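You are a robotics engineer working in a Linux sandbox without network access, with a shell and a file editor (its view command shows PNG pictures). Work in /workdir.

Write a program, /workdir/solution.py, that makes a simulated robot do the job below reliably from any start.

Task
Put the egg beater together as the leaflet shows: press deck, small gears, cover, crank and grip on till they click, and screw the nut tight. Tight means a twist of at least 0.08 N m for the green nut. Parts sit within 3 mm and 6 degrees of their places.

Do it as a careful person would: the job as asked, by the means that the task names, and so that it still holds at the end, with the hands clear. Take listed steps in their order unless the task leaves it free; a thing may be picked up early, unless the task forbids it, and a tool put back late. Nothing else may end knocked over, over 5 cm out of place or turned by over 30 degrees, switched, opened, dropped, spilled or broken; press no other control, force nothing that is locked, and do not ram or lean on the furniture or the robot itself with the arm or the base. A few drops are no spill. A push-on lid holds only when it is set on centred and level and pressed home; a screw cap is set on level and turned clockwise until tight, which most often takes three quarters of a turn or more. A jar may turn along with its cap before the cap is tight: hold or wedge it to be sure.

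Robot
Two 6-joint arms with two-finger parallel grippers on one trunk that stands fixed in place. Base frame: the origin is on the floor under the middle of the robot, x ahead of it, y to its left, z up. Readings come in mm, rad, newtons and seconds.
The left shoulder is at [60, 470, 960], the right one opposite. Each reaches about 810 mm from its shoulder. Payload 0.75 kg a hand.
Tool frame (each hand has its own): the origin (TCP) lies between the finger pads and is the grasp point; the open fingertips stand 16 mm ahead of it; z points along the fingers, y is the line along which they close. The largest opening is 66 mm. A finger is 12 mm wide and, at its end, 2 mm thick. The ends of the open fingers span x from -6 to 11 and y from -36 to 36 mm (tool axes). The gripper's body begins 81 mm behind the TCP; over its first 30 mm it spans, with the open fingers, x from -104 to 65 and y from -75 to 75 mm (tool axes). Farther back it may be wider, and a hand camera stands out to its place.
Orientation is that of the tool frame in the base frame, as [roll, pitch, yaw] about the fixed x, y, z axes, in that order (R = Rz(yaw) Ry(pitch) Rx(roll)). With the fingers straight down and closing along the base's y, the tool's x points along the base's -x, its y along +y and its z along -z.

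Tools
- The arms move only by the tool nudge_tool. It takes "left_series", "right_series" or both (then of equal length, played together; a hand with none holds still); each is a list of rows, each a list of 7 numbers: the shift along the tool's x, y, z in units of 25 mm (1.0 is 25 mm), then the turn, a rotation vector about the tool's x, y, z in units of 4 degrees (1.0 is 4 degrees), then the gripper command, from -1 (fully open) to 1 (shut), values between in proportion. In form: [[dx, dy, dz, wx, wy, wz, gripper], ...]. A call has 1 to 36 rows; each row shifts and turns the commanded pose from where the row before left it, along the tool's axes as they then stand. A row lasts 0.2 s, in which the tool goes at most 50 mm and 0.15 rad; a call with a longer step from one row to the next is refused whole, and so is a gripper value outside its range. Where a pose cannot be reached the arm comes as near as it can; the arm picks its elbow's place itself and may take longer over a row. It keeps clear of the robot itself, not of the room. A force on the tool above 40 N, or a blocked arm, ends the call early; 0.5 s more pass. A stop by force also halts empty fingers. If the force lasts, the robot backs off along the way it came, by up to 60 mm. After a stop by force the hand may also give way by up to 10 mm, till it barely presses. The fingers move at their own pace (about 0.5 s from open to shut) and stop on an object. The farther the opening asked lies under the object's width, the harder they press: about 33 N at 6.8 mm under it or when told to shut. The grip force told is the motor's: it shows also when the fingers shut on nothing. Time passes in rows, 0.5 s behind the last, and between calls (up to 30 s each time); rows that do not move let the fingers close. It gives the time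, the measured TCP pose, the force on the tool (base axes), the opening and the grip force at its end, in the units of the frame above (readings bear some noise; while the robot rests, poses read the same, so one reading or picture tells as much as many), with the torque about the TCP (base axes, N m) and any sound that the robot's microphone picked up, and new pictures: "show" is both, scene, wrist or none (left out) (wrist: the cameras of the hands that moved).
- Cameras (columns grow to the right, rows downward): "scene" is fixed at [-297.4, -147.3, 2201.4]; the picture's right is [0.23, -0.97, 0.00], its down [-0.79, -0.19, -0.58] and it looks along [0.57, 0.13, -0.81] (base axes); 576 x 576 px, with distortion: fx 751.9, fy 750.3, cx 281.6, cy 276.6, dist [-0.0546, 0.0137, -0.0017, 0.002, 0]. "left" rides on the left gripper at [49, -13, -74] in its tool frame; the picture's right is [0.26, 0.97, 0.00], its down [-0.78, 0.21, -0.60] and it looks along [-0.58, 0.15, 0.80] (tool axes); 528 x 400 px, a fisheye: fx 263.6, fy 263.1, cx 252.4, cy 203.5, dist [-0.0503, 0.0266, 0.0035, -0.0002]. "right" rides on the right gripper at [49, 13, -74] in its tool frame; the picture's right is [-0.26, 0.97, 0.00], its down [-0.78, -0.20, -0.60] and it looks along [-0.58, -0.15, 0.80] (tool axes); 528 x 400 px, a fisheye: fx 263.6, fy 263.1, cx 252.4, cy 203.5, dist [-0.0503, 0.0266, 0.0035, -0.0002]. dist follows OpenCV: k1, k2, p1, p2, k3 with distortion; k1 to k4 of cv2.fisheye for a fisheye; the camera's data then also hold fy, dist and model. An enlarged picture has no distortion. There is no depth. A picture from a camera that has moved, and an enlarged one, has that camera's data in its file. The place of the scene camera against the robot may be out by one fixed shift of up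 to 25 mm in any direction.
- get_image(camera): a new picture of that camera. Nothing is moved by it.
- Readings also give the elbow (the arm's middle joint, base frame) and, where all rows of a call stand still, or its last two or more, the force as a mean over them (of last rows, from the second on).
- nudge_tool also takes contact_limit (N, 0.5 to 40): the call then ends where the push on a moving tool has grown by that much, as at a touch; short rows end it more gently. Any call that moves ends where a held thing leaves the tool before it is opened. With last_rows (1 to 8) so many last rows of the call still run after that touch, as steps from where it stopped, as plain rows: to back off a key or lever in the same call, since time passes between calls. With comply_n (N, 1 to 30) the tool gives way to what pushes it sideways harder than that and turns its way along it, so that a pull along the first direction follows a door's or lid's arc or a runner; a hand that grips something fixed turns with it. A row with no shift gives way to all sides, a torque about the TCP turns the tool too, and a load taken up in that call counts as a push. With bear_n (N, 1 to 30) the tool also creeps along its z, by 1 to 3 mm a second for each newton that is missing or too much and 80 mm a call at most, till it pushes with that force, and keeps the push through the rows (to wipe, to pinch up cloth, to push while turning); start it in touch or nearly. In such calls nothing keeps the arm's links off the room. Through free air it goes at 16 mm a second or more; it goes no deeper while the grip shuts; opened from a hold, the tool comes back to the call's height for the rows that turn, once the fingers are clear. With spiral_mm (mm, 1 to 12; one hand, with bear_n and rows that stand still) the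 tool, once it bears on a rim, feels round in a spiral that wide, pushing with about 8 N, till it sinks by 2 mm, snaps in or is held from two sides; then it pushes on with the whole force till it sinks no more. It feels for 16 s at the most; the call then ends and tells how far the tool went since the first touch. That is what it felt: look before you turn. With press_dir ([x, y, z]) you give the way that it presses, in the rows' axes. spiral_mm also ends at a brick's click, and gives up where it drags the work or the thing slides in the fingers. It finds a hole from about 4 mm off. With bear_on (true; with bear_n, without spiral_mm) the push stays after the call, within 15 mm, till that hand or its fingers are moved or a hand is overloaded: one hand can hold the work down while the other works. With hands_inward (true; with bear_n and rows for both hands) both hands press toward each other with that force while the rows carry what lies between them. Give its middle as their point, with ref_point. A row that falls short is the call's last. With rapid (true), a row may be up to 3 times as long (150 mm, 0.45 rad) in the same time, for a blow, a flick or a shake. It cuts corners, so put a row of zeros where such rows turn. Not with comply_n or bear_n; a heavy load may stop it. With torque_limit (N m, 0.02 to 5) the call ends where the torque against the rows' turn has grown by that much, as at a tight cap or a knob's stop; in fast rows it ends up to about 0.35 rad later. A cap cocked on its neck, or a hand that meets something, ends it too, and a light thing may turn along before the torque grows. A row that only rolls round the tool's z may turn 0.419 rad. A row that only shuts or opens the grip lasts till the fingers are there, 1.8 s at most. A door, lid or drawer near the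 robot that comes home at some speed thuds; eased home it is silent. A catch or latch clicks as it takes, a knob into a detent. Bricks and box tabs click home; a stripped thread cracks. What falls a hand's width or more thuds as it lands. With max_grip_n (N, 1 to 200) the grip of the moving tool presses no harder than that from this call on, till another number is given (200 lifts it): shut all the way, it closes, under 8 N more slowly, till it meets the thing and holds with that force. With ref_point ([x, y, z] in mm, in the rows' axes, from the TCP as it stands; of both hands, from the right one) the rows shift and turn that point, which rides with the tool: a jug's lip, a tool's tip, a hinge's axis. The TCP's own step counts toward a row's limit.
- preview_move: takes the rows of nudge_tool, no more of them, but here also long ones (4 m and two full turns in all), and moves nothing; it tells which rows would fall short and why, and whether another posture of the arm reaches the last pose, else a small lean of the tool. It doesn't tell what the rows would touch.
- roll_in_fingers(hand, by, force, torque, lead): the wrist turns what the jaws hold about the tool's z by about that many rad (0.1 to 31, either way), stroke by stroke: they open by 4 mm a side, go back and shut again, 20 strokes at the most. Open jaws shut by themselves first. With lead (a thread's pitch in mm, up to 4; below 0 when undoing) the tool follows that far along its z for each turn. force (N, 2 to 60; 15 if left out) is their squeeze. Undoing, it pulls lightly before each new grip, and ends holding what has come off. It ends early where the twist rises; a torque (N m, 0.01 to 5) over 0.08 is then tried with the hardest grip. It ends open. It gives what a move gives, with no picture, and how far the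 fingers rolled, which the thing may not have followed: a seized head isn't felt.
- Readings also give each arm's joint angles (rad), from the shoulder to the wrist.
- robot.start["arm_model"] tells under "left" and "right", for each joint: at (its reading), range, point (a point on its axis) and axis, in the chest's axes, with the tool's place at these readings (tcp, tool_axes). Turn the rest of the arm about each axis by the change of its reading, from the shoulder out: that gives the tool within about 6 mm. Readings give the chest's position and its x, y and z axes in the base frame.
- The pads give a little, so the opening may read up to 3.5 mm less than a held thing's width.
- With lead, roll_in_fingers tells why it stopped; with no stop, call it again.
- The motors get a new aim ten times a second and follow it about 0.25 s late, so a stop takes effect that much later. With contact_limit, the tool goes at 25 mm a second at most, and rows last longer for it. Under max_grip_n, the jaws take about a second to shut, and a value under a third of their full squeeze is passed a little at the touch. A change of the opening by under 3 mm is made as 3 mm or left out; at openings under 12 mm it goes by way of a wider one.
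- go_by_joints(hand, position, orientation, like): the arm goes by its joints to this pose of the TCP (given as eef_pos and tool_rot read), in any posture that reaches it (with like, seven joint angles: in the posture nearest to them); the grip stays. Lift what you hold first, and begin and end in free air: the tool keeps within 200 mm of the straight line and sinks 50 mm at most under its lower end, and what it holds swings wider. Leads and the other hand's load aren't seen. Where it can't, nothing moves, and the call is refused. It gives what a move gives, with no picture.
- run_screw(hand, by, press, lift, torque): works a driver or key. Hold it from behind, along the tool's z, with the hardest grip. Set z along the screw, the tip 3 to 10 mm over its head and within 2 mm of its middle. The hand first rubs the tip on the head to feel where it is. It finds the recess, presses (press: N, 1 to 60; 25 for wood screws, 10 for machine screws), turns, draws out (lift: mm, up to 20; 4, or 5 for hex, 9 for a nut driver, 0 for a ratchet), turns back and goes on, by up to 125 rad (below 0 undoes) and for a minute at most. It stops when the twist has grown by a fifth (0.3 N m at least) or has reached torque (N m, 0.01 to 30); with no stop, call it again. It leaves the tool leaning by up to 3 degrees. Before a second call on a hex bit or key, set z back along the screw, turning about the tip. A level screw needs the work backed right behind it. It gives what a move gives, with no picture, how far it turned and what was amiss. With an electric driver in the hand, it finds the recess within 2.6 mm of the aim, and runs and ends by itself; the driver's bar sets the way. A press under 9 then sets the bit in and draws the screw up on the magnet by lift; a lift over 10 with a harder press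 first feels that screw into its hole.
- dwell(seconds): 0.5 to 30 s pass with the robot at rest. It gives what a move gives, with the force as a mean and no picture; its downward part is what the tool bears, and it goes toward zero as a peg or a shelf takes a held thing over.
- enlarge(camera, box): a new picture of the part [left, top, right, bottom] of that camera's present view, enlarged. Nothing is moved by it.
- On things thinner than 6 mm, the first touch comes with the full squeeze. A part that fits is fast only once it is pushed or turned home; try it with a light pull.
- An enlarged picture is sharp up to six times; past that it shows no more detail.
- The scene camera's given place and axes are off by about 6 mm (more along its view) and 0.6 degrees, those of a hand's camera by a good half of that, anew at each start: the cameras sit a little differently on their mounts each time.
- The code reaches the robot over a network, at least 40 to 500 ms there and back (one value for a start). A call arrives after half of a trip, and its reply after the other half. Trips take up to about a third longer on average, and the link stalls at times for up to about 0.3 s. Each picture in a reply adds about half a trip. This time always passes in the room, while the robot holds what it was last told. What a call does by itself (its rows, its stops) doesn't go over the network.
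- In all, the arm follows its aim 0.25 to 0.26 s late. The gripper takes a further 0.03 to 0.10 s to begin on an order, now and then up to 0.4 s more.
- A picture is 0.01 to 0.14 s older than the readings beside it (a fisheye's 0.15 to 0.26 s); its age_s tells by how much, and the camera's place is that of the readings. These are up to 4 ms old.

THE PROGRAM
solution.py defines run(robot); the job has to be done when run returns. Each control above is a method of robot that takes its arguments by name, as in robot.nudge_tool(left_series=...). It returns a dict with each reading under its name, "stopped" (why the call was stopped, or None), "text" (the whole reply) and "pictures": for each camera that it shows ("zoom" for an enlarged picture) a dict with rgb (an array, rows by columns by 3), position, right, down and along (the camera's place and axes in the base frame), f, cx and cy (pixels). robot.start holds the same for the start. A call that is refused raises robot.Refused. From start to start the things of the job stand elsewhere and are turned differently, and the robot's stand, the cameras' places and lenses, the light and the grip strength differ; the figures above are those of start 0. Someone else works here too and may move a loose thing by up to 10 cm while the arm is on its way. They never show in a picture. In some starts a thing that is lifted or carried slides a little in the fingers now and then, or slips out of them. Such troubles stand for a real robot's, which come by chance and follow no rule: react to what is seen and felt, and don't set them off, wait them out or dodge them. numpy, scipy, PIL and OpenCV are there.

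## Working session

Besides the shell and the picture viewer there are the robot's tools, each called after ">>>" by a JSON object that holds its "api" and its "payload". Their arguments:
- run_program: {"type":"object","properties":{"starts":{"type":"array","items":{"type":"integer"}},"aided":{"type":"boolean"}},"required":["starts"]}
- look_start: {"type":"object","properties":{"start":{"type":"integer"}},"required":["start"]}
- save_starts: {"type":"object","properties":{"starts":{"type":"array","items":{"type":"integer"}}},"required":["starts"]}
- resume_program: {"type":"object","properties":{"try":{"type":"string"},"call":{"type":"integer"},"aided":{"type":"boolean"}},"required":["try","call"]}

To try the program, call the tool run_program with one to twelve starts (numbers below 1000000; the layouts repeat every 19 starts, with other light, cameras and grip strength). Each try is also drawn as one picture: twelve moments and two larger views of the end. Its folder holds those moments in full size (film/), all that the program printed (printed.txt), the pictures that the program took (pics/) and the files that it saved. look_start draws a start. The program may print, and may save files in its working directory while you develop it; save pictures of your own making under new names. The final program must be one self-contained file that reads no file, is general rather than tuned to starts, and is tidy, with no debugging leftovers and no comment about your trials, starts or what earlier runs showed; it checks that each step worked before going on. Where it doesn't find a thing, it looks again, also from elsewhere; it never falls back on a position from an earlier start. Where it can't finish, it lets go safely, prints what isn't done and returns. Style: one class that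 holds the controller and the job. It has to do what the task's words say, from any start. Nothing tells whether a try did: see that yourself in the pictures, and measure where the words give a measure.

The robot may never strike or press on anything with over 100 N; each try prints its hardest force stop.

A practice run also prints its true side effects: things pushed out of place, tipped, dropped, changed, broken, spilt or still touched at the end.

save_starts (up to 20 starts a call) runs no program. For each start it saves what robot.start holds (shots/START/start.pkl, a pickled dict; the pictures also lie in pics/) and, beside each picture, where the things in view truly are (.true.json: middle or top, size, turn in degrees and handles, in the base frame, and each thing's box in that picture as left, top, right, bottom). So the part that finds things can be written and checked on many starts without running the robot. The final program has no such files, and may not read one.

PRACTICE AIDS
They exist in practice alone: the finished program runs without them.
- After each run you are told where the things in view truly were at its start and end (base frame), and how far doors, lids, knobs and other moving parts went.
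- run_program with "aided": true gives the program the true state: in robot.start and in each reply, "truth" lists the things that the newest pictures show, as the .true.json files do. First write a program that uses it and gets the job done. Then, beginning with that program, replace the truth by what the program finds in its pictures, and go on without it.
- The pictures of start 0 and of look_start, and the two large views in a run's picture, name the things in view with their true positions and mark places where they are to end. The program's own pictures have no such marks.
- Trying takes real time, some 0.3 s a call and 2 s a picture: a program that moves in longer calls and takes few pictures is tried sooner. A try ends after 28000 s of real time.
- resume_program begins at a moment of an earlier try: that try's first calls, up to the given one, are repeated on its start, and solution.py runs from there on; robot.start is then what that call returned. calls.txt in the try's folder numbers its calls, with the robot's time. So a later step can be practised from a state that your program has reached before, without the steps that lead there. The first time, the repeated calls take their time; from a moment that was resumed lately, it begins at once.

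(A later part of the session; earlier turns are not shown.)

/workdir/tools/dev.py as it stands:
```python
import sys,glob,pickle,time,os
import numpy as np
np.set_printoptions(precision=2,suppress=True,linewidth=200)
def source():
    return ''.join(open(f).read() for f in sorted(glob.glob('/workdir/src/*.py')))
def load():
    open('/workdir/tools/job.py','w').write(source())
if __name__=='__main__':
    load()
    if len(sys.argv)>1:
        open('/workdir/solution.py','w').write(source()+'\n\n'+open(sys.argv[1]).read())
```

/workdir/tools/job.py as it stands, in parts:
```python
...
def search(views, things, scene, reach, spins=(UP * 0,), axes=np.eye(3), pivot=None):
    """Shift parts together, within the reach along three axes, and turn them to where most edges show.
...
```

>>> {"api": "run_program", "payload": {"starts": [57,59,62,65,73,75]}}

```text
start 57: the program ran to its end; ended at 1351 s after 988 calls; force stops 0; side effects: none; picture: runs/030_start57/film.png
truly, at the start (base frame, mm): beating jar middle [547.0, 24.0, 946.0], turned 88.0 degrees; beater whisk middle [410.0, 231.0, 968.0], turned -108.0 degrees; beater whisk middle [387.0, 159.0, 968.0], turned -108.0 degrees; drive gear middle [561.0, -337.0, 923.0], turned -117.0 degrees; gear deck middle [546.0, 201.0, 936.0], turned -73.0 degrees; small gear middle [402.0, -264.0, 909.0], turned 11.0 degrees; small gear middle [468.0, -128.0, 909.0], turned -37.0 degrees; gear cover middle [568.0, -191.0, 916.0], turned -111.0 degrees; crank arm middle [406.0, 18.0, 913.0], turned -123.0 degrees; crank grip middle [499.0, -287.0, 910.0], turned -55.0 degrees; green nut middle [392.0, -164.0, 908.0], turned -50.0 degrees; whisk rack middle [398.0, 195.0, 914.0], turned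 -108.0 degrees; oven mode dial middle [319.0, -30.0, 796.0], turned to 0.0 degrees (shut 0.0, open 270.0)
truly, at the end (base frame, mm): beating jar middle [541.0, 27.0, 946.0], turned 84.0 degrees; beater whisk middle [544.0, 56.0, 963.0], turned -121.0 degrees; beater whisk middle [538.0, -3.0, 963.0], turned -121.0 degrees; drive gear middle [541.0, 27.0, 1021.0], turned -104.0 degrees; gear deck middle [541.0, 27.0, 1020.0], turned -95.0 degrees; small gear middle [538.0, -3.0, 1007.0], turned 20.0 degrees; small gear middle [544.0, 56.0, 1007.0], turned -36.0 degrees; gear cover middle [541.0, 27.0, 1015.0], turned -87.0 degrees; crank arm middle [533.0, 5.0, 1046.0], turned -109.0 degrees; crank grip middle [524.0, -23.0, 1056.0], turned -155.0 degrees; green nut middle [541.0, 27.0, 1053.0], turned -48.0 degrees; whisk rack middle [399.0, 197.0, 914.0], turned -107.0 degrees; oven temperature dial middle [319.0, -370.0, 796.0], turned to 0.0 degrees (shut 0.0, open 260.0); leaflet middle [592.0, 474.0, 1033.0], turned -22.0 degrees
truly, parts that move: oven mode dial turns from 0 (shut) to 270 (open) degrees: 0 at the start, 0 to 0 on the way, 0 at the end; oven temperature dial turns from 0 (shut) to 260 (open) degrees: 0 at the start, 0 to 0 on the way, 0 at the end; back left burner knob turns from 0 (shut) to 180 (open) degrees: 0 at the start, 0 to 0 on the way, 0 at the end; oven door turns from 0 (shut) to 88 (open) degrees: -0 at the start, -0 to -0 on the way, -0 at the end
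The egg beater is together and its nut is tight.

start 59: the program ran to its end; ended at 1542 s after 1030 calls; force stops 0; side effects: none; picture: runs/030_start59/film.png
truly, at the start (base frame, mm): beating jar middle [536.0, 71.0, 946.0], turned -101.0 degrees; beater whisk middle [391.0, 284.0, 968.0], turned -85.0 degrees; beater whisk middle [398.0, 208.0, 968.0], turned -85.0 degrees; drive gear middle [454.0, -255.0, 923.0], turned 94.0 degrees; gear deck middle [529.0, 249.0, 936.0], turned -176.0 degrees; small gear middle [418.0, -85.0, 909.0], turned -161.0 degrees; small gear middle [599.0, -175.0, 909.0], turned -31.0 degrees; gear cover middle [516.0, -115.0, 916.0], turned -94.0 degrees; crank arm middle [392.0, 117.0, 913.0], turned 7.0 degrees; crank grip middle [416.0, -151.0, 910.0], turned -49.0 degrees; green nut middle [553.0, -240.0, 908.0], turned 129.0 degrees; whisk rack middle [394.0, 246.0, 914.0], turned -85.0 degrees; oven mode dial middle [319.0, 20.0, 796.0], turned to 0.0 degrees (shut 0.0, open 270.0); oven temperature dial middle [319.0, -320.0, 796.0], turned to 0.0 degrees (shut 0.0, open 260.0)
truly, at the end (base frame, mm): beating jar middle [531.0, 75.0, 946.0], turned -103.0 degrees; beater whisk middle [524.0, 45.0, 963.0], turned -91.0 degrees; beater whisk middle [538.0, 104.0, 963.0], turned -87.0 degrees; drive gear middle [531.0, 75.0, 1021.0], turned 125.0 degrees; gear deck middle [531.0, 75.0, 1020.0], turned -103.0 degrees; small gear middle [538.0, 104.0, 1007.0], turned -170.0 degrees; small gear middle [524.0, 45.0, 1007.0], turned -23.0 degrees; gear cover middle [531.0, 75.0, 1015.0], turned -94.0 degrees; crank arm middle [531.0, 51.0, 1046.0], turned -89.0 degrees; crank grip middle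 [532.0, 22.0, 1056.0], turned -119.0 degrees; green nut middle [531.0, 75.0, 1053.0], turned -178.0 degrees; whisk rack middle [394.0, 247.0, 914.0], turned -85.0 degrees; oven temperature dial middle [319.0, -320.0, 796.0], turned to 0.0 degrees (shut 0.0, open 260.0); leaflet middle [592.0, 524.0, 1033.0], turned -22.0 degrees
truly, parts that move: oven mode dial turns from 0 (shut) to 270 (open) degrees: 0 at the start, 0 to 0 on the way, 0 at the end; oven temperature dial turns from 0 (shut) to 260 (open) degrees: 0 at the start, 0 to 0 on the way, 0 at the end; back left burner knob turns from 0 (shut) to 180 (open) degrees: 0 at the start, 0 to 0 on the way, 0 at the end
the nut is not where it should be; looking again
The egg beater is together and its nut is tight.

start 62: the program ran to its end; ended at 1713 s after 1238 calls; force stops 0; side effects: none; picture: runs/030_start62/film.png
truly, at the start (base frame, mm): beating jar middle [468.0, 81.0, 946.0], turned -163.0 degrees; beater whisk middle [296.0, 358.0, 968.0], turned -69.0 degrees; beater whisk middle [323.0, 287.0, 968.0], turned -69.0 degrees; drive gear middle [371.0, -268.0, 923.0], turned 130.0 degrees; gear deck middle [447.0, 277.0, 936.0], turned -97.0 degrees; small gear middle [472.0, -199.0, 909.0], turned 43.0 degrees; small gear middle [384.0, -206.0, 909.0], turned 44.0 degrees; gear cover middle [442.0, -105.0, 916.0], turned -111.0 degrees; crank arm middle [329.0, -52.0, 913.0], turned -114.0 degrees; crank grip middle [293.0, -178.0, 910.0], turned 149.0 degrees; green nut middle [301.0, 165.0, 908.0], turned -176.0 degrees; whisk rack middle [309.0, 322.0, 914.0], turned -69.0 degrees; back left burner knob middle [598.0, -492.0, 917.0], turned to 0.0 degrees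 (shut 0.0, open 180.0); oven mode dial middle [219.0, 70.0, 796.0], turned to 0.0 degrees (shut 0.0, open 270.0); oven temperature dial middle [219.0, -270.0, 796.0], turned to 0.0 degrees (shut 0.0, open 260.0); leaflet middle [494.0, 575.0, 1033.0], turned -22.0 degrees
truly, at the end (base frame, mm): beating jar middle [460.0, 85.0, 946.0], turned -167.0 degrees; beater whisk middle [490.0, 92.0, 963.0], turned -93.0 degrees; beater whisk middle [431.0, 78.0, 963.0], turned -97.0 degrees; drive gear middle [460.0, 85.0, 1021.0], turned 155.0 degrees; gear deck middle [460.0, 85.0, 1020.0], turned -168.0 degrees; gear cover middle [460.0, 85.0, 1015.0], turned -99.0 degrees; crank arm middle [451.0, 64.0, 1046.0], turned -114.0 degrees; crank grip middle [439.0, 37.0, 1056.0], turned -109.0 degrees; green nut middle [460.0, 85.0, 1053.0], turned -151.0 degrees; whisk rack middle [309.0, 326.0, 914.0], turned -69.0 degrees; oven temperature dial middle [219.0, -270.0, 796.0], turned to 0.0 degrees (shut 0.0, open 260.0); leaflet middle [494.0, 575.0, 1033.0], turned -22.0 degrees; back left burner knob middle [598.0, -492.0, 917.0], turned to 0.0 degrees (shut 0.0, open 180.0)
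truly, parts that move: back left burner knob turns from 0 (shut) to 180 (open) degrees: 0 at the start, 0 to 0 on the way, 0 at the end; oven mode dial turns from 0 (shut) to 270 (open) degrees: 0 at the start, 0 to 0 on the way, 0 at the end; oven temperature dial turns from 0 (shut) to 260 (open) degrees: 0 at the start, 0 to 0 on the way, 0 at the end; front left burner knob turns from 0 (shut) to 180 (open) degrees: 0 at the start, 0 to 0 on the way, 0 at the end
the gear is not where it was; looking again
the cover has slipped from the left hand; looking again
the crank is not where it should be; looking again
the crank is not where it should be; looking again
The egg beater is together and its nut is tight.

start 65: the program ran to its end; ended at 1568 s after 1010 calls; force stops 0; side effects: none; picture: runs/030_start65/film.png
truly, at the start (base frame, mm): beating jar middle [399.0, 4.0, 946.0], turned -85.0 degrees; beater whisk middle [300.0, 258.0, 968.0], turned -90.0 degrees; beater whisk middle [300.0, 182.0, 968.0], turned -90.0 degrees; drive gear middle [283.0, 100.0, 923.0], turned 6.0 degrees; gear deck middle [417.0, 214.0, 936.0], turned -91.0 degrees; small gear middle [289.0, -361.0, 909.0], turned -179.0 degrees; small gear middle [262.0, -177.0, 909.0], turned -30.0 degrees; gear cover middle [453.0, -385.0, 916.0], turned -157.0 degrees; crank arm middle [334.0, -143.0, 913.0], turned -20.0 degrees; crank grip middle [435.0, -210.0, 910.0], turned -33.0 degrees; green nut middle [317.0, -283.0, 908.0], turned 25.0 degrees; whisk rack middle [300.0, 220.0, 914.0], turned -90.0 degrees; oven mode dial middle [219.0, -30.0, 796.0], turned to 0.0 degrees (shut 0.0, open 270.0); oven temperature dial middle [219.0, -370.0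, 796.0], turned to 0.0 degrees (shut 0.0, open 260.0); front middle burner cap middle [675.0, -150.0, 924.0], turned -90.0 degrees; front middle burner crown middle [675.0, -150.0, 915.0], turned -90.0 degrees
truly, at the end (base frame, mm): beating jar middle [394.0, 10.0, 946.0], turned -93.0 degrees; beater whisk middle [392.0, -20.0, 963.0], turned -114.0 degrees; beater whisk middle [395.0, 40.0, 963.0], turned -102.0 degrees; drive gear middle [394.0, 10.0, 1021.0], turned -13.0 degrees; gear deck middle [394.0, 10.0, 1020.0], turned -92.0 degrees; small gear middle [392.0, -20.0, 1007.0], turned -178.0 degrees; small gear middle [395.0, 40.0, 1007.0], turned -19.0 degrees; gear cover middle [394.0, 10.0, 1015.0], turned -142.0 degrees; crank arm middle [387.0, -13.0, 1046.0], turned -107.0 degrees; crank grip middle [378.0, -40.0, 1056.0], turned -119.0 degrees; green nut middle [394.0, 10.0, 1053.0], turned 38.0 degrees; whisk rack middle [300.0, 221.0, 914.0], turned -89.0 degrees; leaflet middle [498.0, 474.0, 1033.0], turned -23.0 degrees; oven temperature dial middle [219.0, -370.0, 796.0], turned to 0.0 degrees (shut 0.0, open 260.0)
truly, parts that move: oven mode dial turns from 0 (shut) to 270 (open) degrees: 0 at the start, 0 to 0 on the way, 0 at the end; oven temperature dial turns from 0 (shut) to 260 (open) degrees: 0 at the start, 0 to 0 on the way, 0 at the end; back left burner knob turns from 0 (shut) to 180 (open) degrees: 0 at the start, 0 to 0 on the way, 0 at the end; front left burner knob turns from 0 (shut) to 180 (open) degrees: 0 at the start, 0 to 0 on the way, 0 at the end; oven door turns from 0 (shut) to 88 (open) degrees: -0 at the start, -0 to -0 on the way, -0 at the end
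the cover is not where it was; looking again
The egg beater is together and its nut is tight.

start 73: the program ran to its end; ended at 1375 s after 960 calls; force stops 0; side effects: none; picture: runs/030_start73/film.png
truly, at the start (base frame, mm): beating jar middle [502.0, 60.0, 946.0], turned -95.0 degrees; beater whisk middle [350.0, 237.0, 968.0], turned -88.0 degrees; beater whisk middle [352.0, 161.0, 968.0], turned -88.0 degrees; drive gear middle [480.0, -204.0, 923.0], turned 137.0 degrees; gear deck middle [496.0, 254.0, 936.0], turned -91.0 degrees; small gear middle [326.0, -144.0, 909.0], turned -129.0 degrees; small gear middle [394.0, -227.0, 909.0], turned 133.0 degrees; gear cover middle [424.0, -102.0, 916.0], turned -86.0 degrees; crank arm middle [303.0, -31.0, 913.0], turned 65.0 degrees; crank grip middle [456.0, -311.0, 910.0], turned 178.0 degrees; green nut middle [401.0, -299.0, 908.0], turned -71.0 degrees; whisk rack middle [351.0, 199.0, 914.0], turned -88.0 degrees; oven mode dial middle [269.0, 20.0, 796.0], turned to 0.0 degrees (shut 0.0, open 270.0); oven temperature dial middle [269.0, -320.0, 796.0], turned to 0.0 degrees (shut 0.0, open 260.0)
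truly, at the end (base frame, mm): beating jar middle [494.0, 61.0, 946.0], turned -98.0 degrees; beater whisk middle [490.0, 31.0, 963.0], turned -101.0 degrees; beater whisk middle [498.0, 91.0, 963.0], turned -85.0 degrees; drive gear middle [493.0, 61.0, 1021.0], turned 136.0 degrees; gear deck middle [494.0, 61.0, 1020.0], turned -98.0 degrees; small gear middle [498.0, 91.0, 1007.0], turned -125.0 degrees; small gear middle [490.0, 31.0, 1007.0], turned 128.0 degrees; gear cover middle [494.0, 61.0, 1015.0], turned -68.0 degrees; crank arm middle [491.0, 38.0, 1046.0], turned -95.0 degrees; crank grip middle [488.0, 9.0, 1056.0], turned -107.0 degrees; green nut middle [494.0, 61.0, 1053.0], turned -25.0 degrees; whisk rack middle [350.0, 201.0, 914.0], turned -88.0 degrees; oven temperature dial middle [269.0, -320.0, 796.0], turned to 0.0 degrees (shut 0.0, open 260.0); leaflet middle [551.0, 524.0, 1033.0], turned -23.0 degrees
truly, parts that move: oven mode dial turns from 0 (shut) to 270 (open) degrees: 0 at the start, 0 to 0 on the way, 0 at the end; oven temperature dial turns from 0 (shut) to 260 (open) degrees: 0 at the start, 0 to 0 on the way, 0 at the end; back left burner knob turns from 0 (shut) to 180 (open) degrees: 0 at the start, 0 to 0 on the way, 0 at the end; front left burner knob turns from 0 (shut) to 180 (open) degrees: 0 at the start, 0 to 0 on the way, 0 at the end; oven door turns from 0 (shut) to 88 (open) degrees: -0 at the start, -0 to -0 on the way, -0 at the end
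The egg beater is together and its nut is tight.

start 75: the program ran to its end; ended at 1532 s after 965 calls; force stops 0; side effects: none; picture: runs/030_start75/film.png
truly, at the start (base frame, mm): beating jar middle [451.0, 10.0, 946.0], turned -100.0 degrees; beater whisk middle [285.0, 261.0, 968.0], turned -77.0 degrees; beater whisk middle [302.0, 187.0, 968.0], turned -77.0 degrees; drive gear middle [315.0, -207.0, 923.0], turned 75.0 degrees; gear deck middle [435.0, 185.0, 936.0], turned 8.0 degrees; small gear middle [510.0, -142.0, 909.0], turned -55.0 degrees; small gear middle [336.0, -283.0, 909.0], turned 17.0 degrees; gear cover middle [426.0, -168.0, 916.0], turned -92.0 degrees; crank arm middle [320.0, 44.0, 913.0], turned -150.0 degrees; crank grip middle [454.0, -341.0, 910.0], turned -163.0 degrees; green nut middle [304.0, -50.0, 908.0], turned -124.0 degrees; whisk rack middle [294.0, 224.0, 914.0], turned -77.0 degrees; oven mode dial middle [219.0, -30.0, 796.0], turned to 0.0 degrees (shut 0.0, open 270.0); leaflet middle [495.0, 466.0, 1033.0], turned -19.0 degrees; front left burner cap middle [675.0, 140.0, 924.0], turned -90.0 degrees; front left burner crown middle [675.0, 140.0, 915.0], turned -90.0 degrees
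truly, at the end (base frame, mm): beating jar middle [445.0, 11.0, 946.0], turned -111.0 degrees; beater whisk middle [435.0, -17.0, 963.0], turned -105.0 degrees; beater whisk middle [455.0, 40.0, 963.0], turned -86.0 degrees; gear deck middle [445.0, 11.0, 1020.0], turned 72.0 degrees; small gear middle [455.0, 40.0, 1007.0], turned -52.0 degrees; gear cover middle [445.0, 11.0, 1015.0], turned -102.0 degrees; crank arm middle [437.0, -11.0, 1046.0], turned -109.0 degrees; crank grip middle [428.0, -38.0, 1056.0], turned -121.0 degrees; green nut middle [445.0, 11.0, 1053.0], turned -124.0 degrees; whisk rack middle [293.0, 223.0, 914.0], turned -77.0 degrees; leaflet middle [495.0, 466.0, 1033.0], turned -19.0 degrees; oven temperature dial middle [219.0, -370.0, 796.0], turned to 0.0 degrees (shut 0.0, open 260.0)
truly, parts that move: oven mode dial turns from 0 (shut) to 270 (open) degrees: 0 at the start, 0 to 0 on the way, 0 at the end; oven temperature dial turns from 0 (shut) to 260 (open) degrees: 0 at the start, 0 to 0 on the way, 0 at the end; back left burner knob turns from 0 (shut) to 180 (open) degrees: 0 at the start, 0 to 0 on the way, 0 at the end; front left burner knob turns from 0 (shut) to 180 (open) degrees: 0 at the start, 0 to 0 on the way, 0 at the end
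The egg beater is together and its nut is tight.
```

View /workdir/runs/030_start62/film.png

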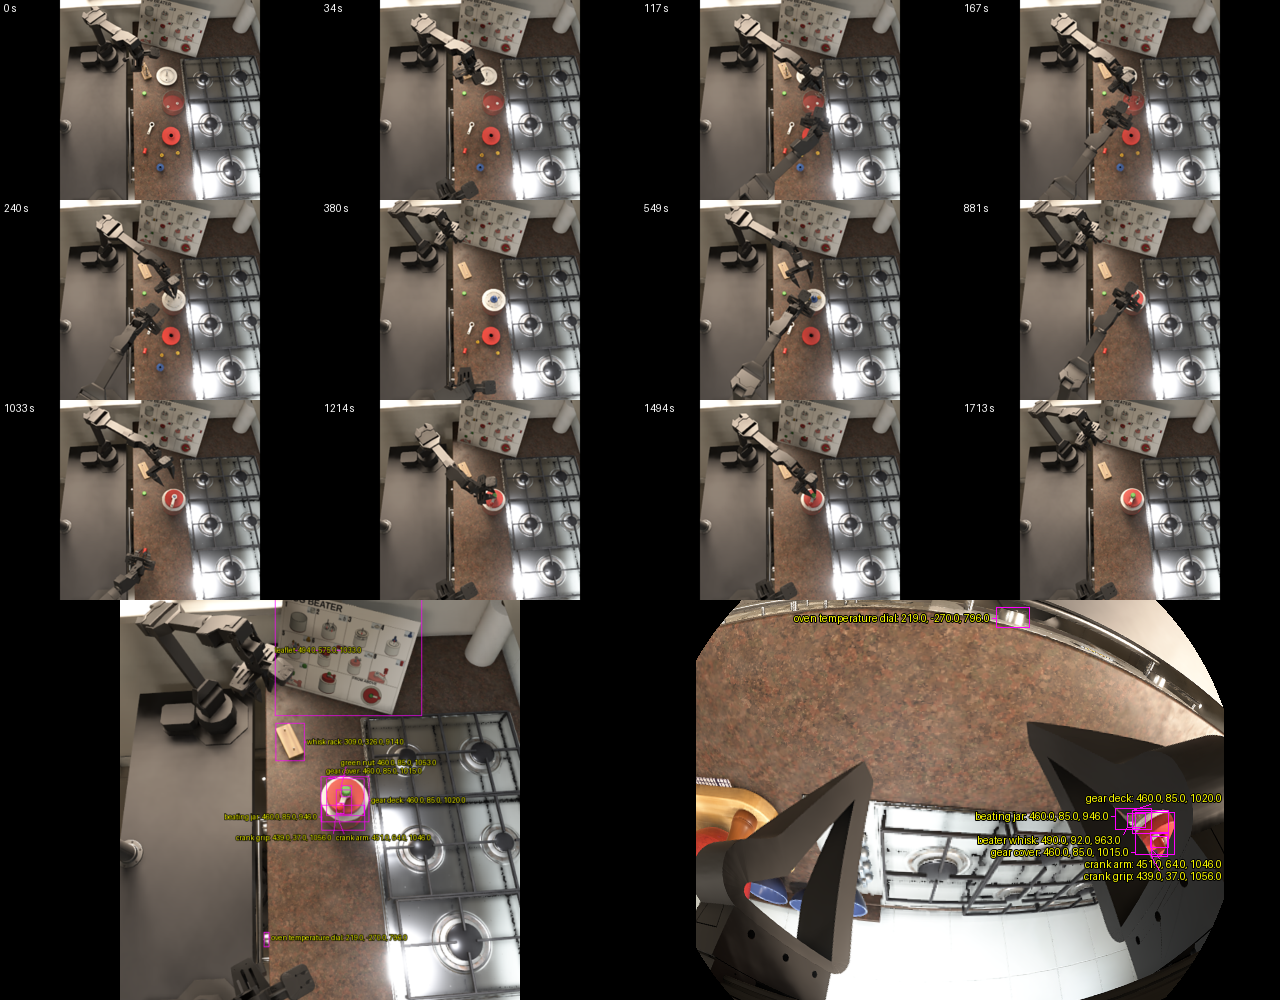

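```bash
cd /workdir; ls runs/030_start62 | head; ls runs/030_start62/pics | wc -l; cat runs/030_start62/printed.txt; head -20 runs/030_start62/calls.txt; grep -n "enlarge\|get_image" runs/030_start62/calls.txt | wc -l; cat tools/replay.py
```

```text
calls.txt
film
film.png
pics
printed.txt
solution.py
338
the gear is not where it was; looking again
the cover has slipped from the left hand; looking again
the crank is not where it should be; looking again
the crank is not where it should be; looking again
The egg beater is together and its nut is tight.
1 0.8 s go_by_joints
2 1.6 s go_by_joints
3 3.4 s nudge_tool
4 5.8 s nudge_tool
5 8.0 s nudge_tool
6 9.4 s nudge_tool
7 9.5 s get_image
8 11.1 s nudge_tool
9 12.5 s nudge_tool
10 12.6 s get_image
11 14.0 s nudge_tool
12 15.4 s nudge_tool
13 15.5 s get_image
14 17.4 s nudge_tool
15 18.7 s nudge_tool
16 18.8 s get_image
17 21.5 s nudge_tool
18 22.9 s nudge_tool
19 23.0 s get_image
20 25.8 s nudge_tool
166
"""rebuild views of a run of the final file from its saved pictures (joints by IK from the camera's given pose)"""
import sys,json,os; sys.path.insert(0,'/workdir/tools')
from devjob import *
class Off(Dev):
    def show(s,tag,views,things,found):
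        print(tag,things[0].kind,fmt(things[0].place),'tilt',fmt(things[0].axes[:2,2]/DEG),'yaw',round(bearing(things[0].axes[:,0])/DEG,1),'found',' '.join('%d/%d'%tuple(x) for x in np.reshape(found,(-1,2))))
def start(n):
    st=pickle.load(open(f'/workdir/shots/{n}/start.pkl','rb')); j=Off(Record(start=st)); return j
def joints_of(j,hand,d):
    A=square_up(np.c_[d['right'],d['down'],d['along']]); m=j.arms[hand].mount; R=A@m[1].T; p=np.array(d['position'])-R@m[0]
    e=j.arms[hand].errors; j.arms[hand].errors=0*e; q=j.posture(hand,p,R,-1); j.arms[hand].errors=e
    return None if q is None else j.inverse(hand,p,R,q,j.forward)
def view(j,path,hand=None,opening=66,other=None):
    d=json.load(open(path[:-4]+'.json')); hand=hand or path[:-4].split('_')[-1]; q=joints_of(j,hand,d)
    j.arms[hand].joints=q; j.reading[hand+'_grip_width']=opening
    d['rgb']=np.array(Image.open(path).convert('RGB'))
    if 'zoom' in path: d['dist']=None
    v=EggBeater.make_view(j,hand,dict(text='',pictures={hand:d})); return v
def survey(j,d,lo,hi):
    V=[]
    for p in sorted(glob.glob(d+'pics/*_left.png')+glob.glob(d+'pics/*_right.png')):
        if lo<=int(os.path.basename(p)[:3])<=hi:
            h=p[:-4].split('_')[-1]; o=OTHER[h]; j.arms[o].joints=j.solve(o,PARK[o],leaning(10*DEG,j.azimuth(o,PARK[o]))); V.append(view(j,p))
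    return V
```

```bash
cd /workdir; for s in 62 59; do echo == $s; ls runs/030_start$s/pics/*.png | xargs -n1 basename | sed 's/.png//' | awk -F_ '{k=($2=="zoom")?"Z":"w"; if(k!=p){printf "\n%s %s..",k,$1}; p=k; l=$1; printf " "$1}' | awk '{print $1,$2,$NF}' | tr '\n' ';'; echo; done; cat tools/mont.py
```

```text
== 62
  ;w 000.. 060;Z 066.. 276;w 283.. 343;Z 349.. 458;w 470.. 529;Z 535.. 638;w 646.. 674;Z 683.. 684;w 691.. 720;Z 738.. 993;
== 59
  ;w 000.. 062;Z 068.. 624;w 631.. 656;Z 664.. 979;
import sys
from PIL import Image
def mont(files, out, cols=3, size=None):
    ims=[Image.open(f).convert('RGB') if isinstance(f,str) else Image.fromarray(f) for f in files]
    if size: ims=[im.resize((size,int(im.height*size/im.width)),Image.LANCZOS) for im in ims]
    w=max(i.width for i in ims); h=max(i.height for i in ims)
    rows=(len(ims)+cols-1)//cols
    M=Image.new('RGB',(w*cols,h*rows))
    for k,im in enumerate(ims): M.paste(im,((k%cols)*w,(k//cols)*h))
    M.save(out)
if __name__=='__main__':
    out=sys.argv[1]; cols=int(sys.argv[2]); size=int(sys.argv[3]) or None
    mont(sys.argv[4:],out,cols,size)
```

```bash
cd /workdir; python3 tools/mont.py v/a.jpg 5 250 $(ls runs/030_start62/pics/*zoom*.png | awk -F/ '{n=substr($4,1,3)+0; if(n>=615&&n<=760) print}' | head -15) ; ls runs/030_start62/pics/*zoom*.png | awk -F/ '{n=substr($4,1,3)+0; if(n>=615&&n<=760) printf "%s ",$4}'; python3 tools/mont.py v/b.jpg 5 250 $(ls runs/030_start59/pics/*zoom*.png | awk -F/ '{n=substr($4,1,3)+0; if(n>=570&&n<=690) print}' | head -15); echo;  ls runs/030_start59/pics/*zoom*.png | awk -F/ '{n=substr($4,1,3)+0; if(n>=570&&n<=690) printf "%s ",$4}'
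```

```text
637_zoom.png 638_zoom.png 683_zoom.png 684_zoom.png 738_zoom.png 752_zoom.png 753_zoom.png 756_zoom.png 757_zoom.png 
573_zoom.png 574_zoom.png 578_zoom.png 602_zoom.png 617_zoom.png 618_zoom.png 623_zoom.png 624_zoom.png 664_zoom.png 665_zoom.png 669_zoom.png 670_zoom.png 687_zoom.png 688_zoom.png 
```

View /workdir/v/a.jpg

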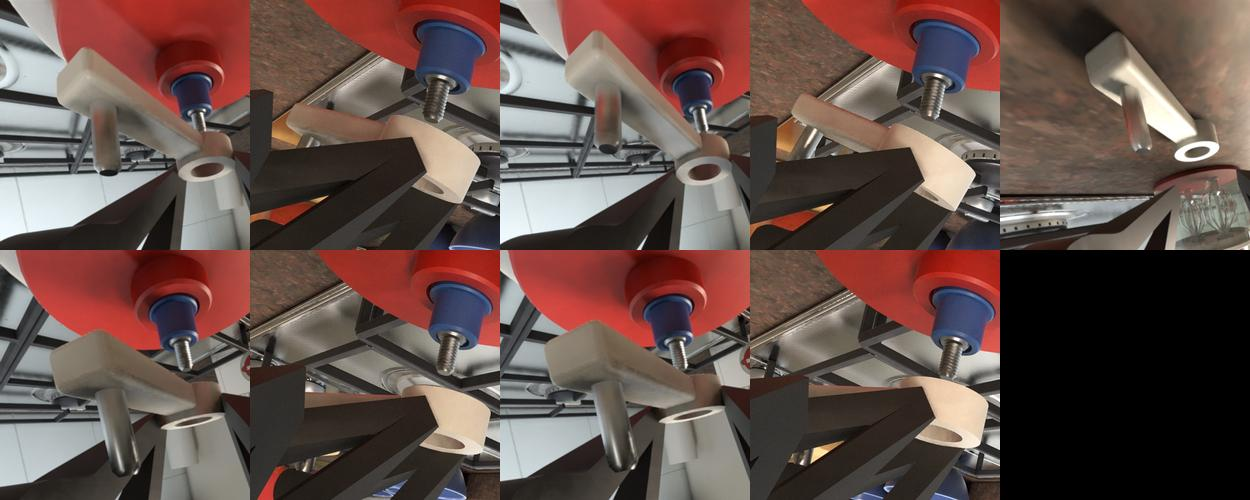

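View /workdir/v/b.jpg

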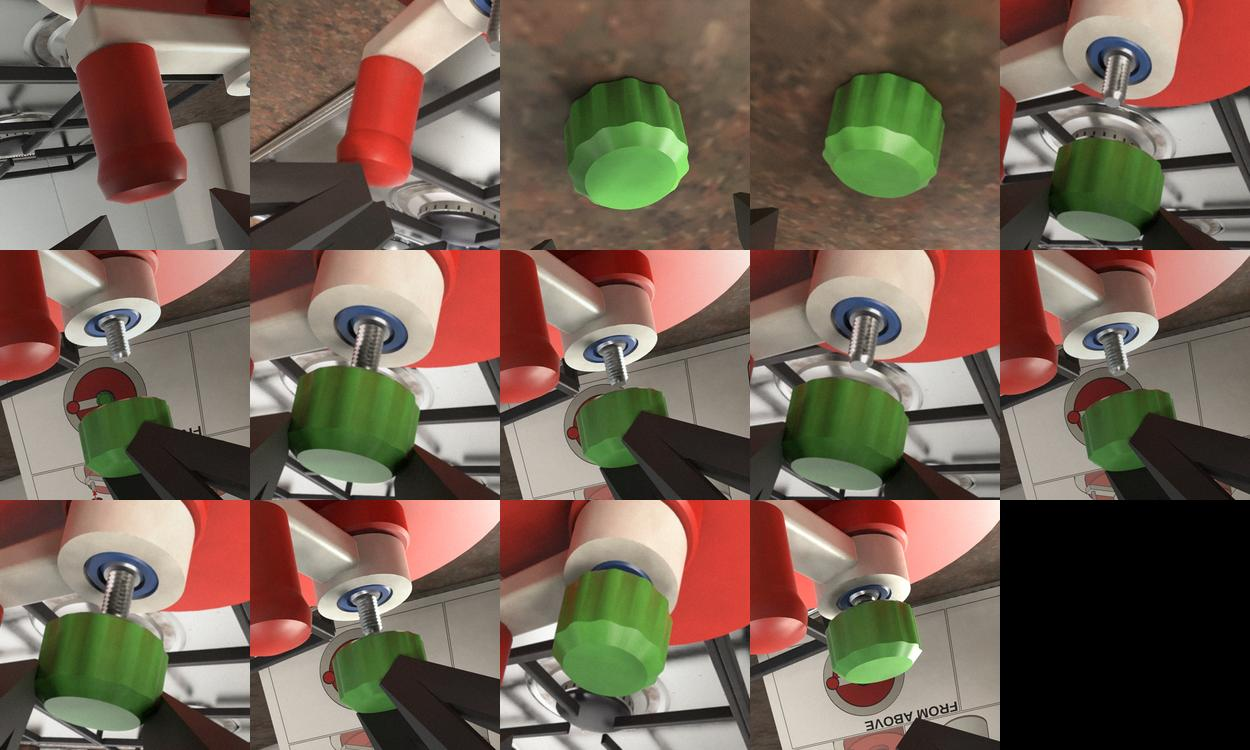

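```bash
cd /workdir; grep -h "sight" runs/024_start*/log.txt | head -5; python3 - <<'E'
import re,glob,collections,numpy as np
S=collections.defaultdict(list)
for f in glob.glob('runs/02[3489]_start*/log.txt'):
    for l in open(f):
        m=re.search(r'(sight|locate|gauge) (\w+).*found (.*)',l)
        if m:
            p=[tuple(map(int,x.split('/'))) for x in re.findall(r'\d+/\d+',m[3])]
            n=2 if m[1]=='sight' else 1
            a=np.array(p[:n]).sum(0); b=np.array(p[n:2*n]).sum(0) if len(p)>n else [1,1]
            S[m[1],m[2]].append((a[0]/max(a[1],1),b[0]/max(b[1],1)))
for k in sorted(S):
    v=np.array(S[k]); print(k,len(v),'own',np.percentile(v[:,0],[0,5,50]).round(2),'beater',np.percentile(v[:,1],[0,5,50]).round(2))
E
```

```text
[69] s016_sight_whisk 505.9 -29.3 1000.6 tilt 0.5 -0.3 yaw -100.9 found 323/419 268/327 168/267 268/470
[77] s017_sight_whisk 509.0 -28.1 928.2 tilt -1.3 -0.3 yaw -100.7 found 297/415 333/441 324/554 324/577
[94] s018_sight_whisk 509.0 -28.3 909.3 tilt -0.6 -0.4 yaw -100.6 found 245/350 515/732 277/574 376/721
[113] s020_sight_whisk 512.1 31.8 1003.8 tilt 0.6 0.5 yaw -78.0 found 303/409 236/299 202/348 660/984
[117] s021_sight_whisk 514.1 30.5 928.3 tilt -0.2 0.1 yaw -77.9 found 279/409 292/397 369/779 688/1222
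```

```bash
cd /workdir; python3 - <<'E'
import re,glob,collections,numpy as np
S=collections.defaultdict(list)
for f in glob.glob('runs/02[3489]_start*/log.txt'):
    for l in open(f):
        m=re.search(r'_(sight|locate|gauge)_(\w+).*found (.*)',l)
        if m:
            p=[tuple(map(int,x.split('/'))) for x in re.findall(r'\d+/\d+',m[3])]
            n=2 if m[1]=='sight' else 1
            a=np.array(p[:n]).sum(0); b=np.array(p[n:2*n]).sum(0) if len(p)>n else [1,1]
            S[m[1],m[2]].append((a[0]/max(a[1],1),b[0]/max(b[1],1)))
for k in sorted(S):
    v=np.array(S[k]); print(k,len(v),'own',np.percentile(v[:,0],[0,5,50]).round(2),'beater',np.percentile(v[:,1],[0,5,50]).round(2))
E
```

```text
('gauge', 'nut') 226 own [0.26 0.42 0.58] beater [0.33 0.42 0.59]
('locate', 'cover') 15 own [0.09 0.63 0.91] beater [1. 1. 1.]
('locate', 'crank') 19 own [0.66 0.69 0.79] beater [1. 1. 1.]
('locate', 'deck') 21 own [0.85 0.85 0.88] beater [1. 1. 1.]
('locate', 'drive') 14 own [0.77 0.77 0.81] beater [1. 1. 1.]
('locate', 'gear') 31 own [0.02 0.79 0.85] beater [1. 1. 1.]
('locate', 'grip') 18 own [0.49 0.49 0.53] beater [1. 1. 1.]
('locate', 'nut') 17 own [0.02 0.46 0.65] beater [1. 1. 1.]
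('locate', 'whisk') 48 own [0.58 0.68 0.75] beater [1. 1. 1.]
('sight', 'cover') 42 own [0.85 0.86 0.89] beater [0.68 0.7  0.77]
('sight', 'crank') 42 own [0.6  0.64 0.74] beater [0.78 0.8  0.85]
('sight', 'deck') 48 own [0.73 0.76 0.81] beater [0.46 0.51 0.63]
('sight', 'drive') 44 own [0.73 0.74 0.78] beater [0.57 0.61 0.71]
('sight', 'gear') 104 own [0.61 0.64 0.79] beater [0.61 0.67 0.75]
('sight', 'grip') 46 own [0.56 0.6  0.65] beater [0.36 0.65 0.81]
('sight', 'nut') 42 own [0.45 0.48 0.53] beater [0.44 0.45 0.62]
('sight', 'whisk') 121 own [0.57 0.64 0.73] beater [0.46 0.5  0.59]
```

```bash
cd /workdir; ls runs/024_start28/ | head -100 | tr '\n' ' '; cat tools/devjob.py | head -90
```

```text
calls.txt film film.png kept.pkl log.txt pics printed.txt s015_locate_whisk.jpg s015_locate_whisk.pkl s016_sight_whisk.jpg s016_sight_whisk.pkl s017_sight_whisk.jpg s017_sight_whisk.pkl s018_sight_whisk.jpg s018_sight_whisk.pkl s019_locate_whisk.jpg s019_locate_whisk.pkl s020_sight_whisk.jpg s020_sight_whisk.pkl s021_sight_whisk.jpg s021_sight_whisk.pkl s022_sight_whisk.jpg s022_sight_whisk.pkl s023_locate_deck.jpg s023_locate_deck.pkl s024_sight_deck.jpg s024_sight_deck.pkl s025_sight_deck.jpg s025_sight_deck.pkl s026_sight_deck.jpg s026_sight_deck.pkl s027_locate_drive.jpg s027_locate_drive.pkl s028_sight_drive.jpg s028_sight_drive.pkl s029_sight_drive.jpg s029_sight_drive.pkl s030_sight_drive.jpg s030_sight_drive.pkl s031_locate_gear.jpg s031_locate_gear.pkl s032_sight_gear.jpg s032_sight_gear.pkl s033_sight_gear.jpg s033_sight_gear.pkl s034_sight_gear.jpg s034_sight_gear.pkl s035_locate_gear.jpg s035_locate_gear.pkl s036_sight_gear.jpg s036_sight_gear.pkl s037_sight_gear.jpg s037_sight_gear.pkl s038_sight_gear.jpg s038_sight_gear.pkl s039_locate_cover.jpg s039_locate_cover.pkl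 s048_locate_cover.jpg s048_locate_cover.pkl s049_sight_cover.jpg s049_sight_cover.pkl s050_sight_cover.jpg s050_sight_cover.pkl s051_sight_cover.jpg s051_sight_cover.pkl s052_locate_crank.jpg s052_locate_crank.pkl s053_sight_crank.jpg s053_sight_crank.pkl s054_sight_crank.jpg s054_sight_crank.pkl s055_sight_crank.jpg s055_sight_crank.pkl s056_locate_grip.jpg s056_locate_grip.pkl s057_sight_grip.jpg s057_sight_grip.pkl s058_sight_grip.jpg s058_sight_grip.pkl s059_sight_grip.jpg s059_sight_grip.pkl s060_locate_nut.jpg s060_locate_nut.pkl s061_sight_nut.jpg s061_sight_nut.pkl s062_sight_nut.jpg s062_sight_nut.pkl s063_sight_nut.jpg s063_sight_nut.pkl s064_gauge_nut.jpg s064_gauge_nut.pkl s065_gauge_nut.jpg s065_gauge_nut.pkl s066_gauge_nut.jpg s066_gauge_nut.pkl s067_gauge_nut.jpg s067_gauge_nut.pkl s068_gauge_nut.jpg s068_gauge_nut.pkl s069_gauge_nut.jpg from dev import *; from job import *
from PIL import Image
import copy,traceback
NAMES=dict(drive='drive gear',gear='small gear',grip='crank grip',nut='green nut',cover='gear cover',crank='crank arm',deck='gear deck',whisk='beater whisk',jar='beating jar',rack='whisk rack')
class Dev(EggBeater):
    """dev helpers: keep views, checkpoint state for resume"""
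    def __init__(s,robot):
        s.calls=0; s.kept=[]; s.raw=robot; s.log=[]; s.nshow=0; outer=s
        class W:
            start=robot.start; Refused=getattr(robot,'Refused',Exception)
            def __getattr__(w,n):
                def f(**k):
                    outer.calls+=1; r=getattr(robot,n)(**k)
                    if 'truth' in r: outer.note_truth(r['truth'])
                    return r
                return f
        s.truth={}
        if robot.start.get('clock',1)==0: super().__init__(W())
        else: s.robot=W()
        if 'truth' in robot.start: s.note_truth(robot.start['truth'])
    def note_truth(s,T):
        for n in {t['name'] for t in T}:
            new=[t for t in T if t['name']==n]
            if n in('small gear','beater whisk') and len(new)==1 and len(s.truth.get(n,[]))==2:
                old=s.truth[n]; k=int(np.argmin([np.linalg.norm(np.subtract(o['centre'],new[0]['centre'])) for o in old])); old[k]=new[0]
            else: s.truth[n]=new
    def make_view(s,hand,reply):
        v=super().make_view(hand,reply); (p,)=reply['pictures'].values(); v.given=(p['position'],np.c_[p['right'],p['down'],p['along']],*s.read_pose(hand))
        return v
    def take(s,r):
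        n=len(s.sounds); super().take(r)
        for x in s.sounds[n:]: print('   SOUND',s.calls,x)
        if getattr(s,'verbose',0): print('     TEXT',[l for l in r['text'].splitlines() if not l.startswith(('left_','right_','chest','clock'))])
        if r['stopped']: print('   STOPPED',s.calls,r['stopped'])
        for h in HANDS:
            a=s.arms[h]
            if a.command is not None: s.log.append((s.calls,h,s.joints(h),a.command.copy(),np.r_[r[h+'_wrist_force'],r[h+'_wrist_torque']]))
    def from_truth(s):
        s.things=[]
        for kind,n in NAMES.items():
            for t in s.truth[n]:
                c=np.array(t['centre']); yaw=t['yaw']*DEG
                R=turn([0,0,yaw]); p=np.array([c[0],c[1],t['foot_top_z'][0]])
                if kind=='crank': p-=23*R[:,0]
                if kind=='grip': R=turn([0,0,yaw-100*DEG])@turn([0,87*DEG,0]); p=c-15*R[:,2]
                s.things.append(part(kind,p,R))
        s.built=s.things[:0]+[s.get('jar')]; d=s.get('deck').place
        s.area=Record(back=max(t.place[0]+SHAPES[t.kind].bulk[-1][1] for t in s.things)+10,left=d[1]+.4*d[0]+140,front=min(t.place[0] for t in s.things)-50)
    def get(s,kind,k=0): return [t for t in getattr(s,'parts',s.things) if t.kind==kind][k]
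    def keep(s,tag,v):
        v.tag=tag; v.tool=s.pose(v.hand); s.kept.append(v); Image.fromarray(v.rgb).save(f'k{len(s.kept)-1:03d}_{tag}.png'); return v
    def show(s,tag,views,things,found):
        name=f's{s.nshow:03d}_{tag}_{things[0].kind}'; s.nshow+=1
        print(f'[{s.calls}]',name,fmt(things[0].place),'tilt',fmt(things[0].axes[:2,2]/DEG),'yaw',round(bearing(things[0].axes[:,0])/DEG,1),'found',' '.join('%d/%d'%tuple(x) for x in np.reshape(found,(-1,2))))
        if not views: return
        mont([overlay(v,things,s.things,k=1.5) for v in views],name+'.jpg',len(views))
        pickle.dump(dict(views=[Record(**{k:x for k,x in vars(v).items() if k!='gradients'}) for v in views],things=s.things,shown=things,built=s.built,arms=s.arms),open(name+'.pkl','wb'))
    def trace(s,tag,hand,place,axes,push=0):
        a=s.arms[hand]; pt=a.hold[0] if a.load is not None else np.zeros(3); d,w=s.miss(hand,place,axes,pt)
        print(f'  {tag}{s.calls}',fmt(-d),'r',fmt(-w/DEG),'P%.0f'%push,'F',fmt(s.reading[hand+'_wrist_force'],0))
    def dump(s): pickle.dump(dict(views=s.kept,arms=s.arms,truth=s.truth,log=s.log),open('kept.pkl','wb'))
    def checkpoint(s,name):
        print('CHECKPOINT',name,'call',s.calls)
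        pickle.dump({k:v for k,v in vars(s).items() if k not in('robot','raw','kept','log')},open(f'cp_{name}.pkl','wb'))
    def restore(s,path):
        vars(s).update(pickle.load(open(path,'rb')))
        for h,a in s.arms.items():
            if a.play[0,1]>1.2*DEG: a.play=PLAY.copy()
            if not hasattr(a,'joints'):
                n=int(path.split('_start')[1].split('/')[0]); st=pickle.load(open(f'/workdir/shots/{n}/start.pkl','rb')); r=s.reading; s.reading=st; m=s.make_arm(h).mount; s.reading=r
                a.errors[12:15]+=a.mount[0]-m[0]; a.errors[15:18]+=turn_of(a.mount[1]@m[1].T); a.mount=m
        for t in s.things: vars(t).setdefault('covered',False)
        if getattr(s,'raw',None) is not None and 'left_joint angles' in s.raw.start: s.reading=s.raw.start
        n=len(s.sounds); EggBeater.take(s,s.reading); del s.sounds[n:]
def fmt(v,n=1): return ' '.join(f'{x:.{n}f}' for x in v)
def ball(c,r): return np.asarray(c,float)+r*np.r_[np.eye(3),-np.eye(3)]
def overlay(v,things,scene=None,k=2,flip=True):
    im=cv2.resize(v.rgb,None,fx=k,fy=k,interpolation=cv2.INTER_CUBIC)
    for i,t in enumerate(things):
        pts,px,n=visible_edges(v,t,scene or things)
        for p in px: cv2.circle(im,tuple(int(x) for x in np.round(((p+.5)*k-.5)*8)),7,(0,255,255) if i==0 else (255,0,255),-1,cv2.LINE_AA,3)
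    return np.ascontiguousarray(im[::-1,::-1]) if flip and v.hand!='scene' else im
from mont import mont
def say_truth(j,*kinds):
    for k in kinds:
        for t in j.truth[NAMES[k]]: print('   TRUE',k,t['centre'],t['foot_top_z'],t['yaw'])
def _done(s,t):
    print('DONE',t.kind,'clock',s.reading['clock'],'calls',s.calls); say_truth(s,t.kind,'jar')
Dev.trace_done=_done
def _trouble(s):
```

```bash
cd /workdir; python3 tools/mont.py v/a.jpg 2 640 runs/024_start28/s061_sight_nut.jpg runs/024_start28/s063_sight_nut.jpg runs/024_start28/s060_locate_nut.jpg runs/024_start28/s056_locate_grip.jpg
```

```text
(no output)
```

View /workdir/v/a.jpg

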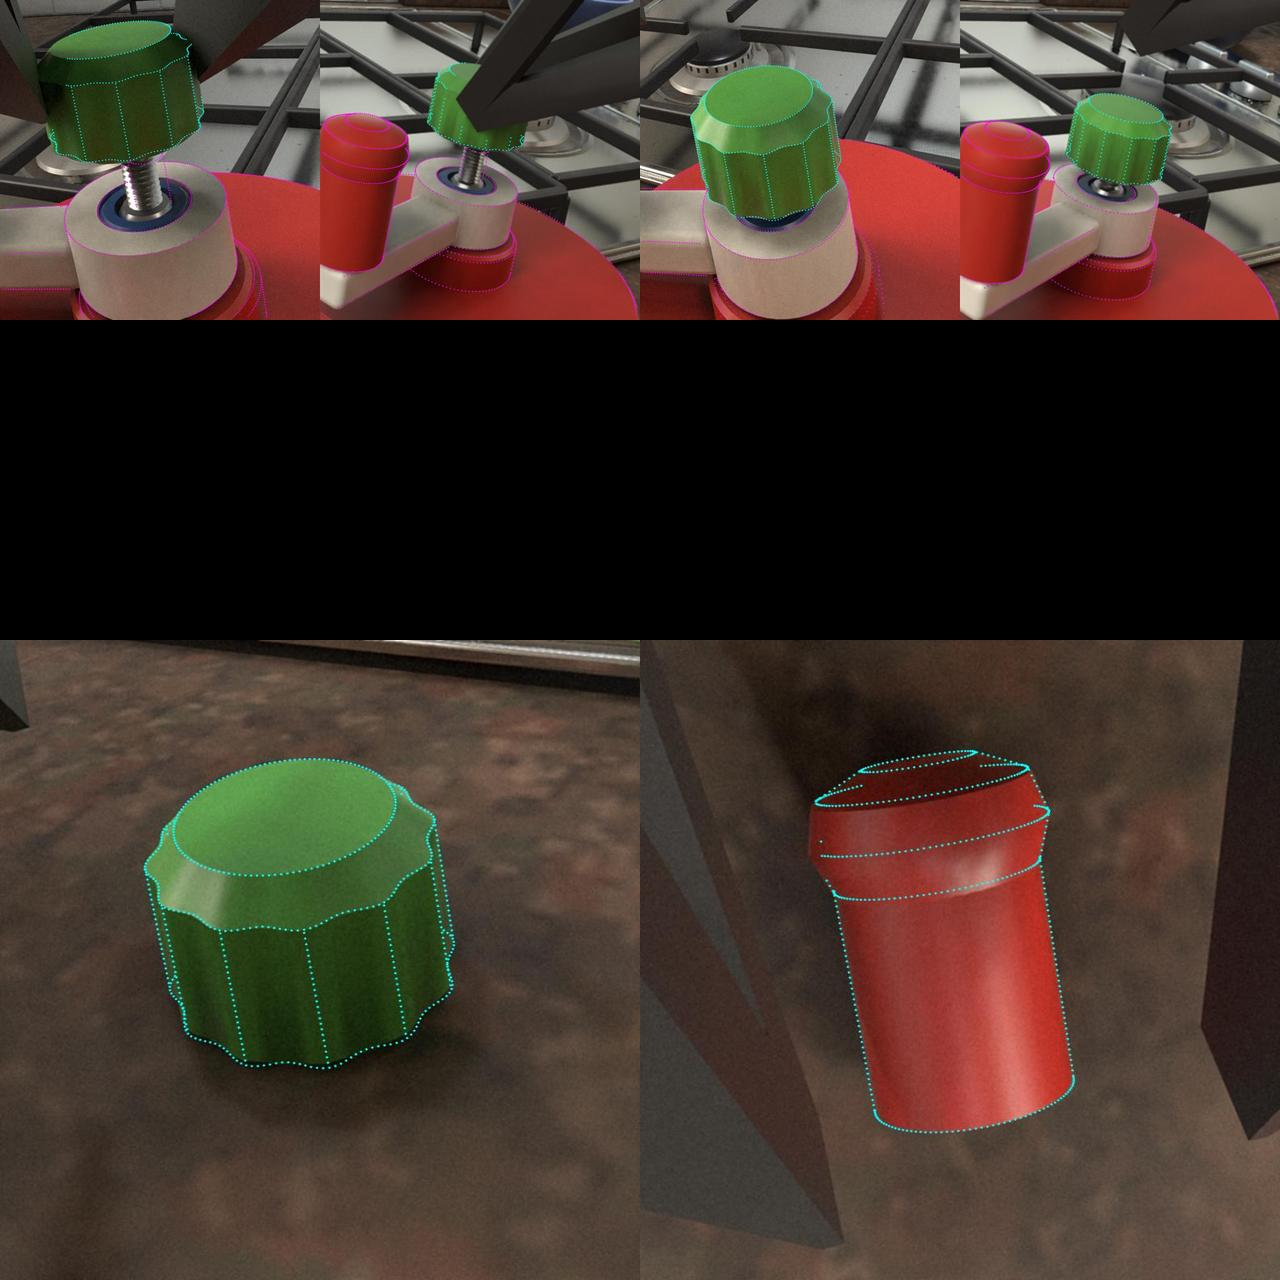

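```bash
cd /workdir; sed -n 575,610p runs/030_start62/calls.txt | tr '\n' ';'; echo; grep -n "enlarge" runs/030_start62/calls.txt | sed -n 28,44p | tr '\n' ';'; ls runs/030_start62/pics | sed -n '135,175p' | tr '\n' ' '; grep -l "slipped" runs/0*/log.txt runs/0*/printed.txt | tr '\n' ' '
```

```text
575 804.0 s nudge_tool;576 804.7 s nudge_tool;577 805.5 s nudge_tool;578 806.3 s nudge_tool;579 807.1 s nudge_tool;580 808.0 s nudge_tool;581 808.7 s nudge_tool;582 809.5 s nudge_tool;583 810.3 s nudge_tool;584 811.1 s nudge_tool;585 811.9 s nudge_tool;586 812.6 s nudge_tool;587 813.4 s nudge_tool;588 814.2 s nudge_tool;589 815.0 s nudge_tool;590 816.6 s nudge_tool;591 816.6 s enlarge;592 816.8 s enlarge;593 822.6 s nudge_tool;594 823.7 s nudge_tool;595 828.3 s nudge_tool;596 830.6 s nudge_tool;597 831.4 s go_by_joints;598 832.8 s nudge_tool;599 832.8 s get_image;600 834.5 s nudge_tool;601 835.3 s go_by_joints;602 836.7 s nudge_tool;603 836.7 s get_image;604 838.2 s nudge_tool;605 839.0 s go_by_joints;606 840.4 s nudge_tool;607 840.5 s get_image;608 842.4 s nudge_tool;609 843.1 s go_by_joints;610 844.5 s nudge_tool;
239:239 312.5 s enlarge;245:245 333.9 s enlarge;313:313 442.6 s enlarge;330:330 467.6 s enlarge;331:331 467.8 s enlarge;337:337 475.5 s enlarge;338:338 475.6 s enlarge;361:361 499.1 s enlarge;362:362 499.3 s enlarge;366:366 510.4 s enlarge;382:382 537.0 s enlarge;383:383 537.1 s enlarge;386:386 543.5 s enlarge;387:387 543.6 s enlarge;410:410 567.6 s enlarge;411:411 567.7 s enlarge;417:417 587.9 s enlarge;300_left.json 300_left.png 304_left.json 304_left.png 308_left.json 308_left.png 312_left.json 312_left.png 318_right.json 318_right.png 322_right.json 322_right.png 326_right.json 326_right.png 330_right.json 330_right.png 335_right.json 335_right.png 339_right.json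 339_right.png 343_right.json 343_right.png 349_zoom.json 349_zoom.png 367_zoom.json 367_zoom.png 368_zoom.json 368_zoom.png 374_zoom.json 374_zoom.png 375_zoom.json 375_zoom.png 399_zoom.json 399_zoom.png 400_zoom.json 400_zoom.png 404_zoom.json 404_zoom.png 421_zoom.json 421_zoom.png 422_zoom.json runs/029_start0/log.txt runs/029_start10/log.txt runs/029_start12/log.txt runs/029_start15/log.txt runs/029_start17/log.txt runs/029_start3/log.txt runs/029_start6/log.txt runs/029_start7/log.txt runs/030_start62/printed.txt 
```

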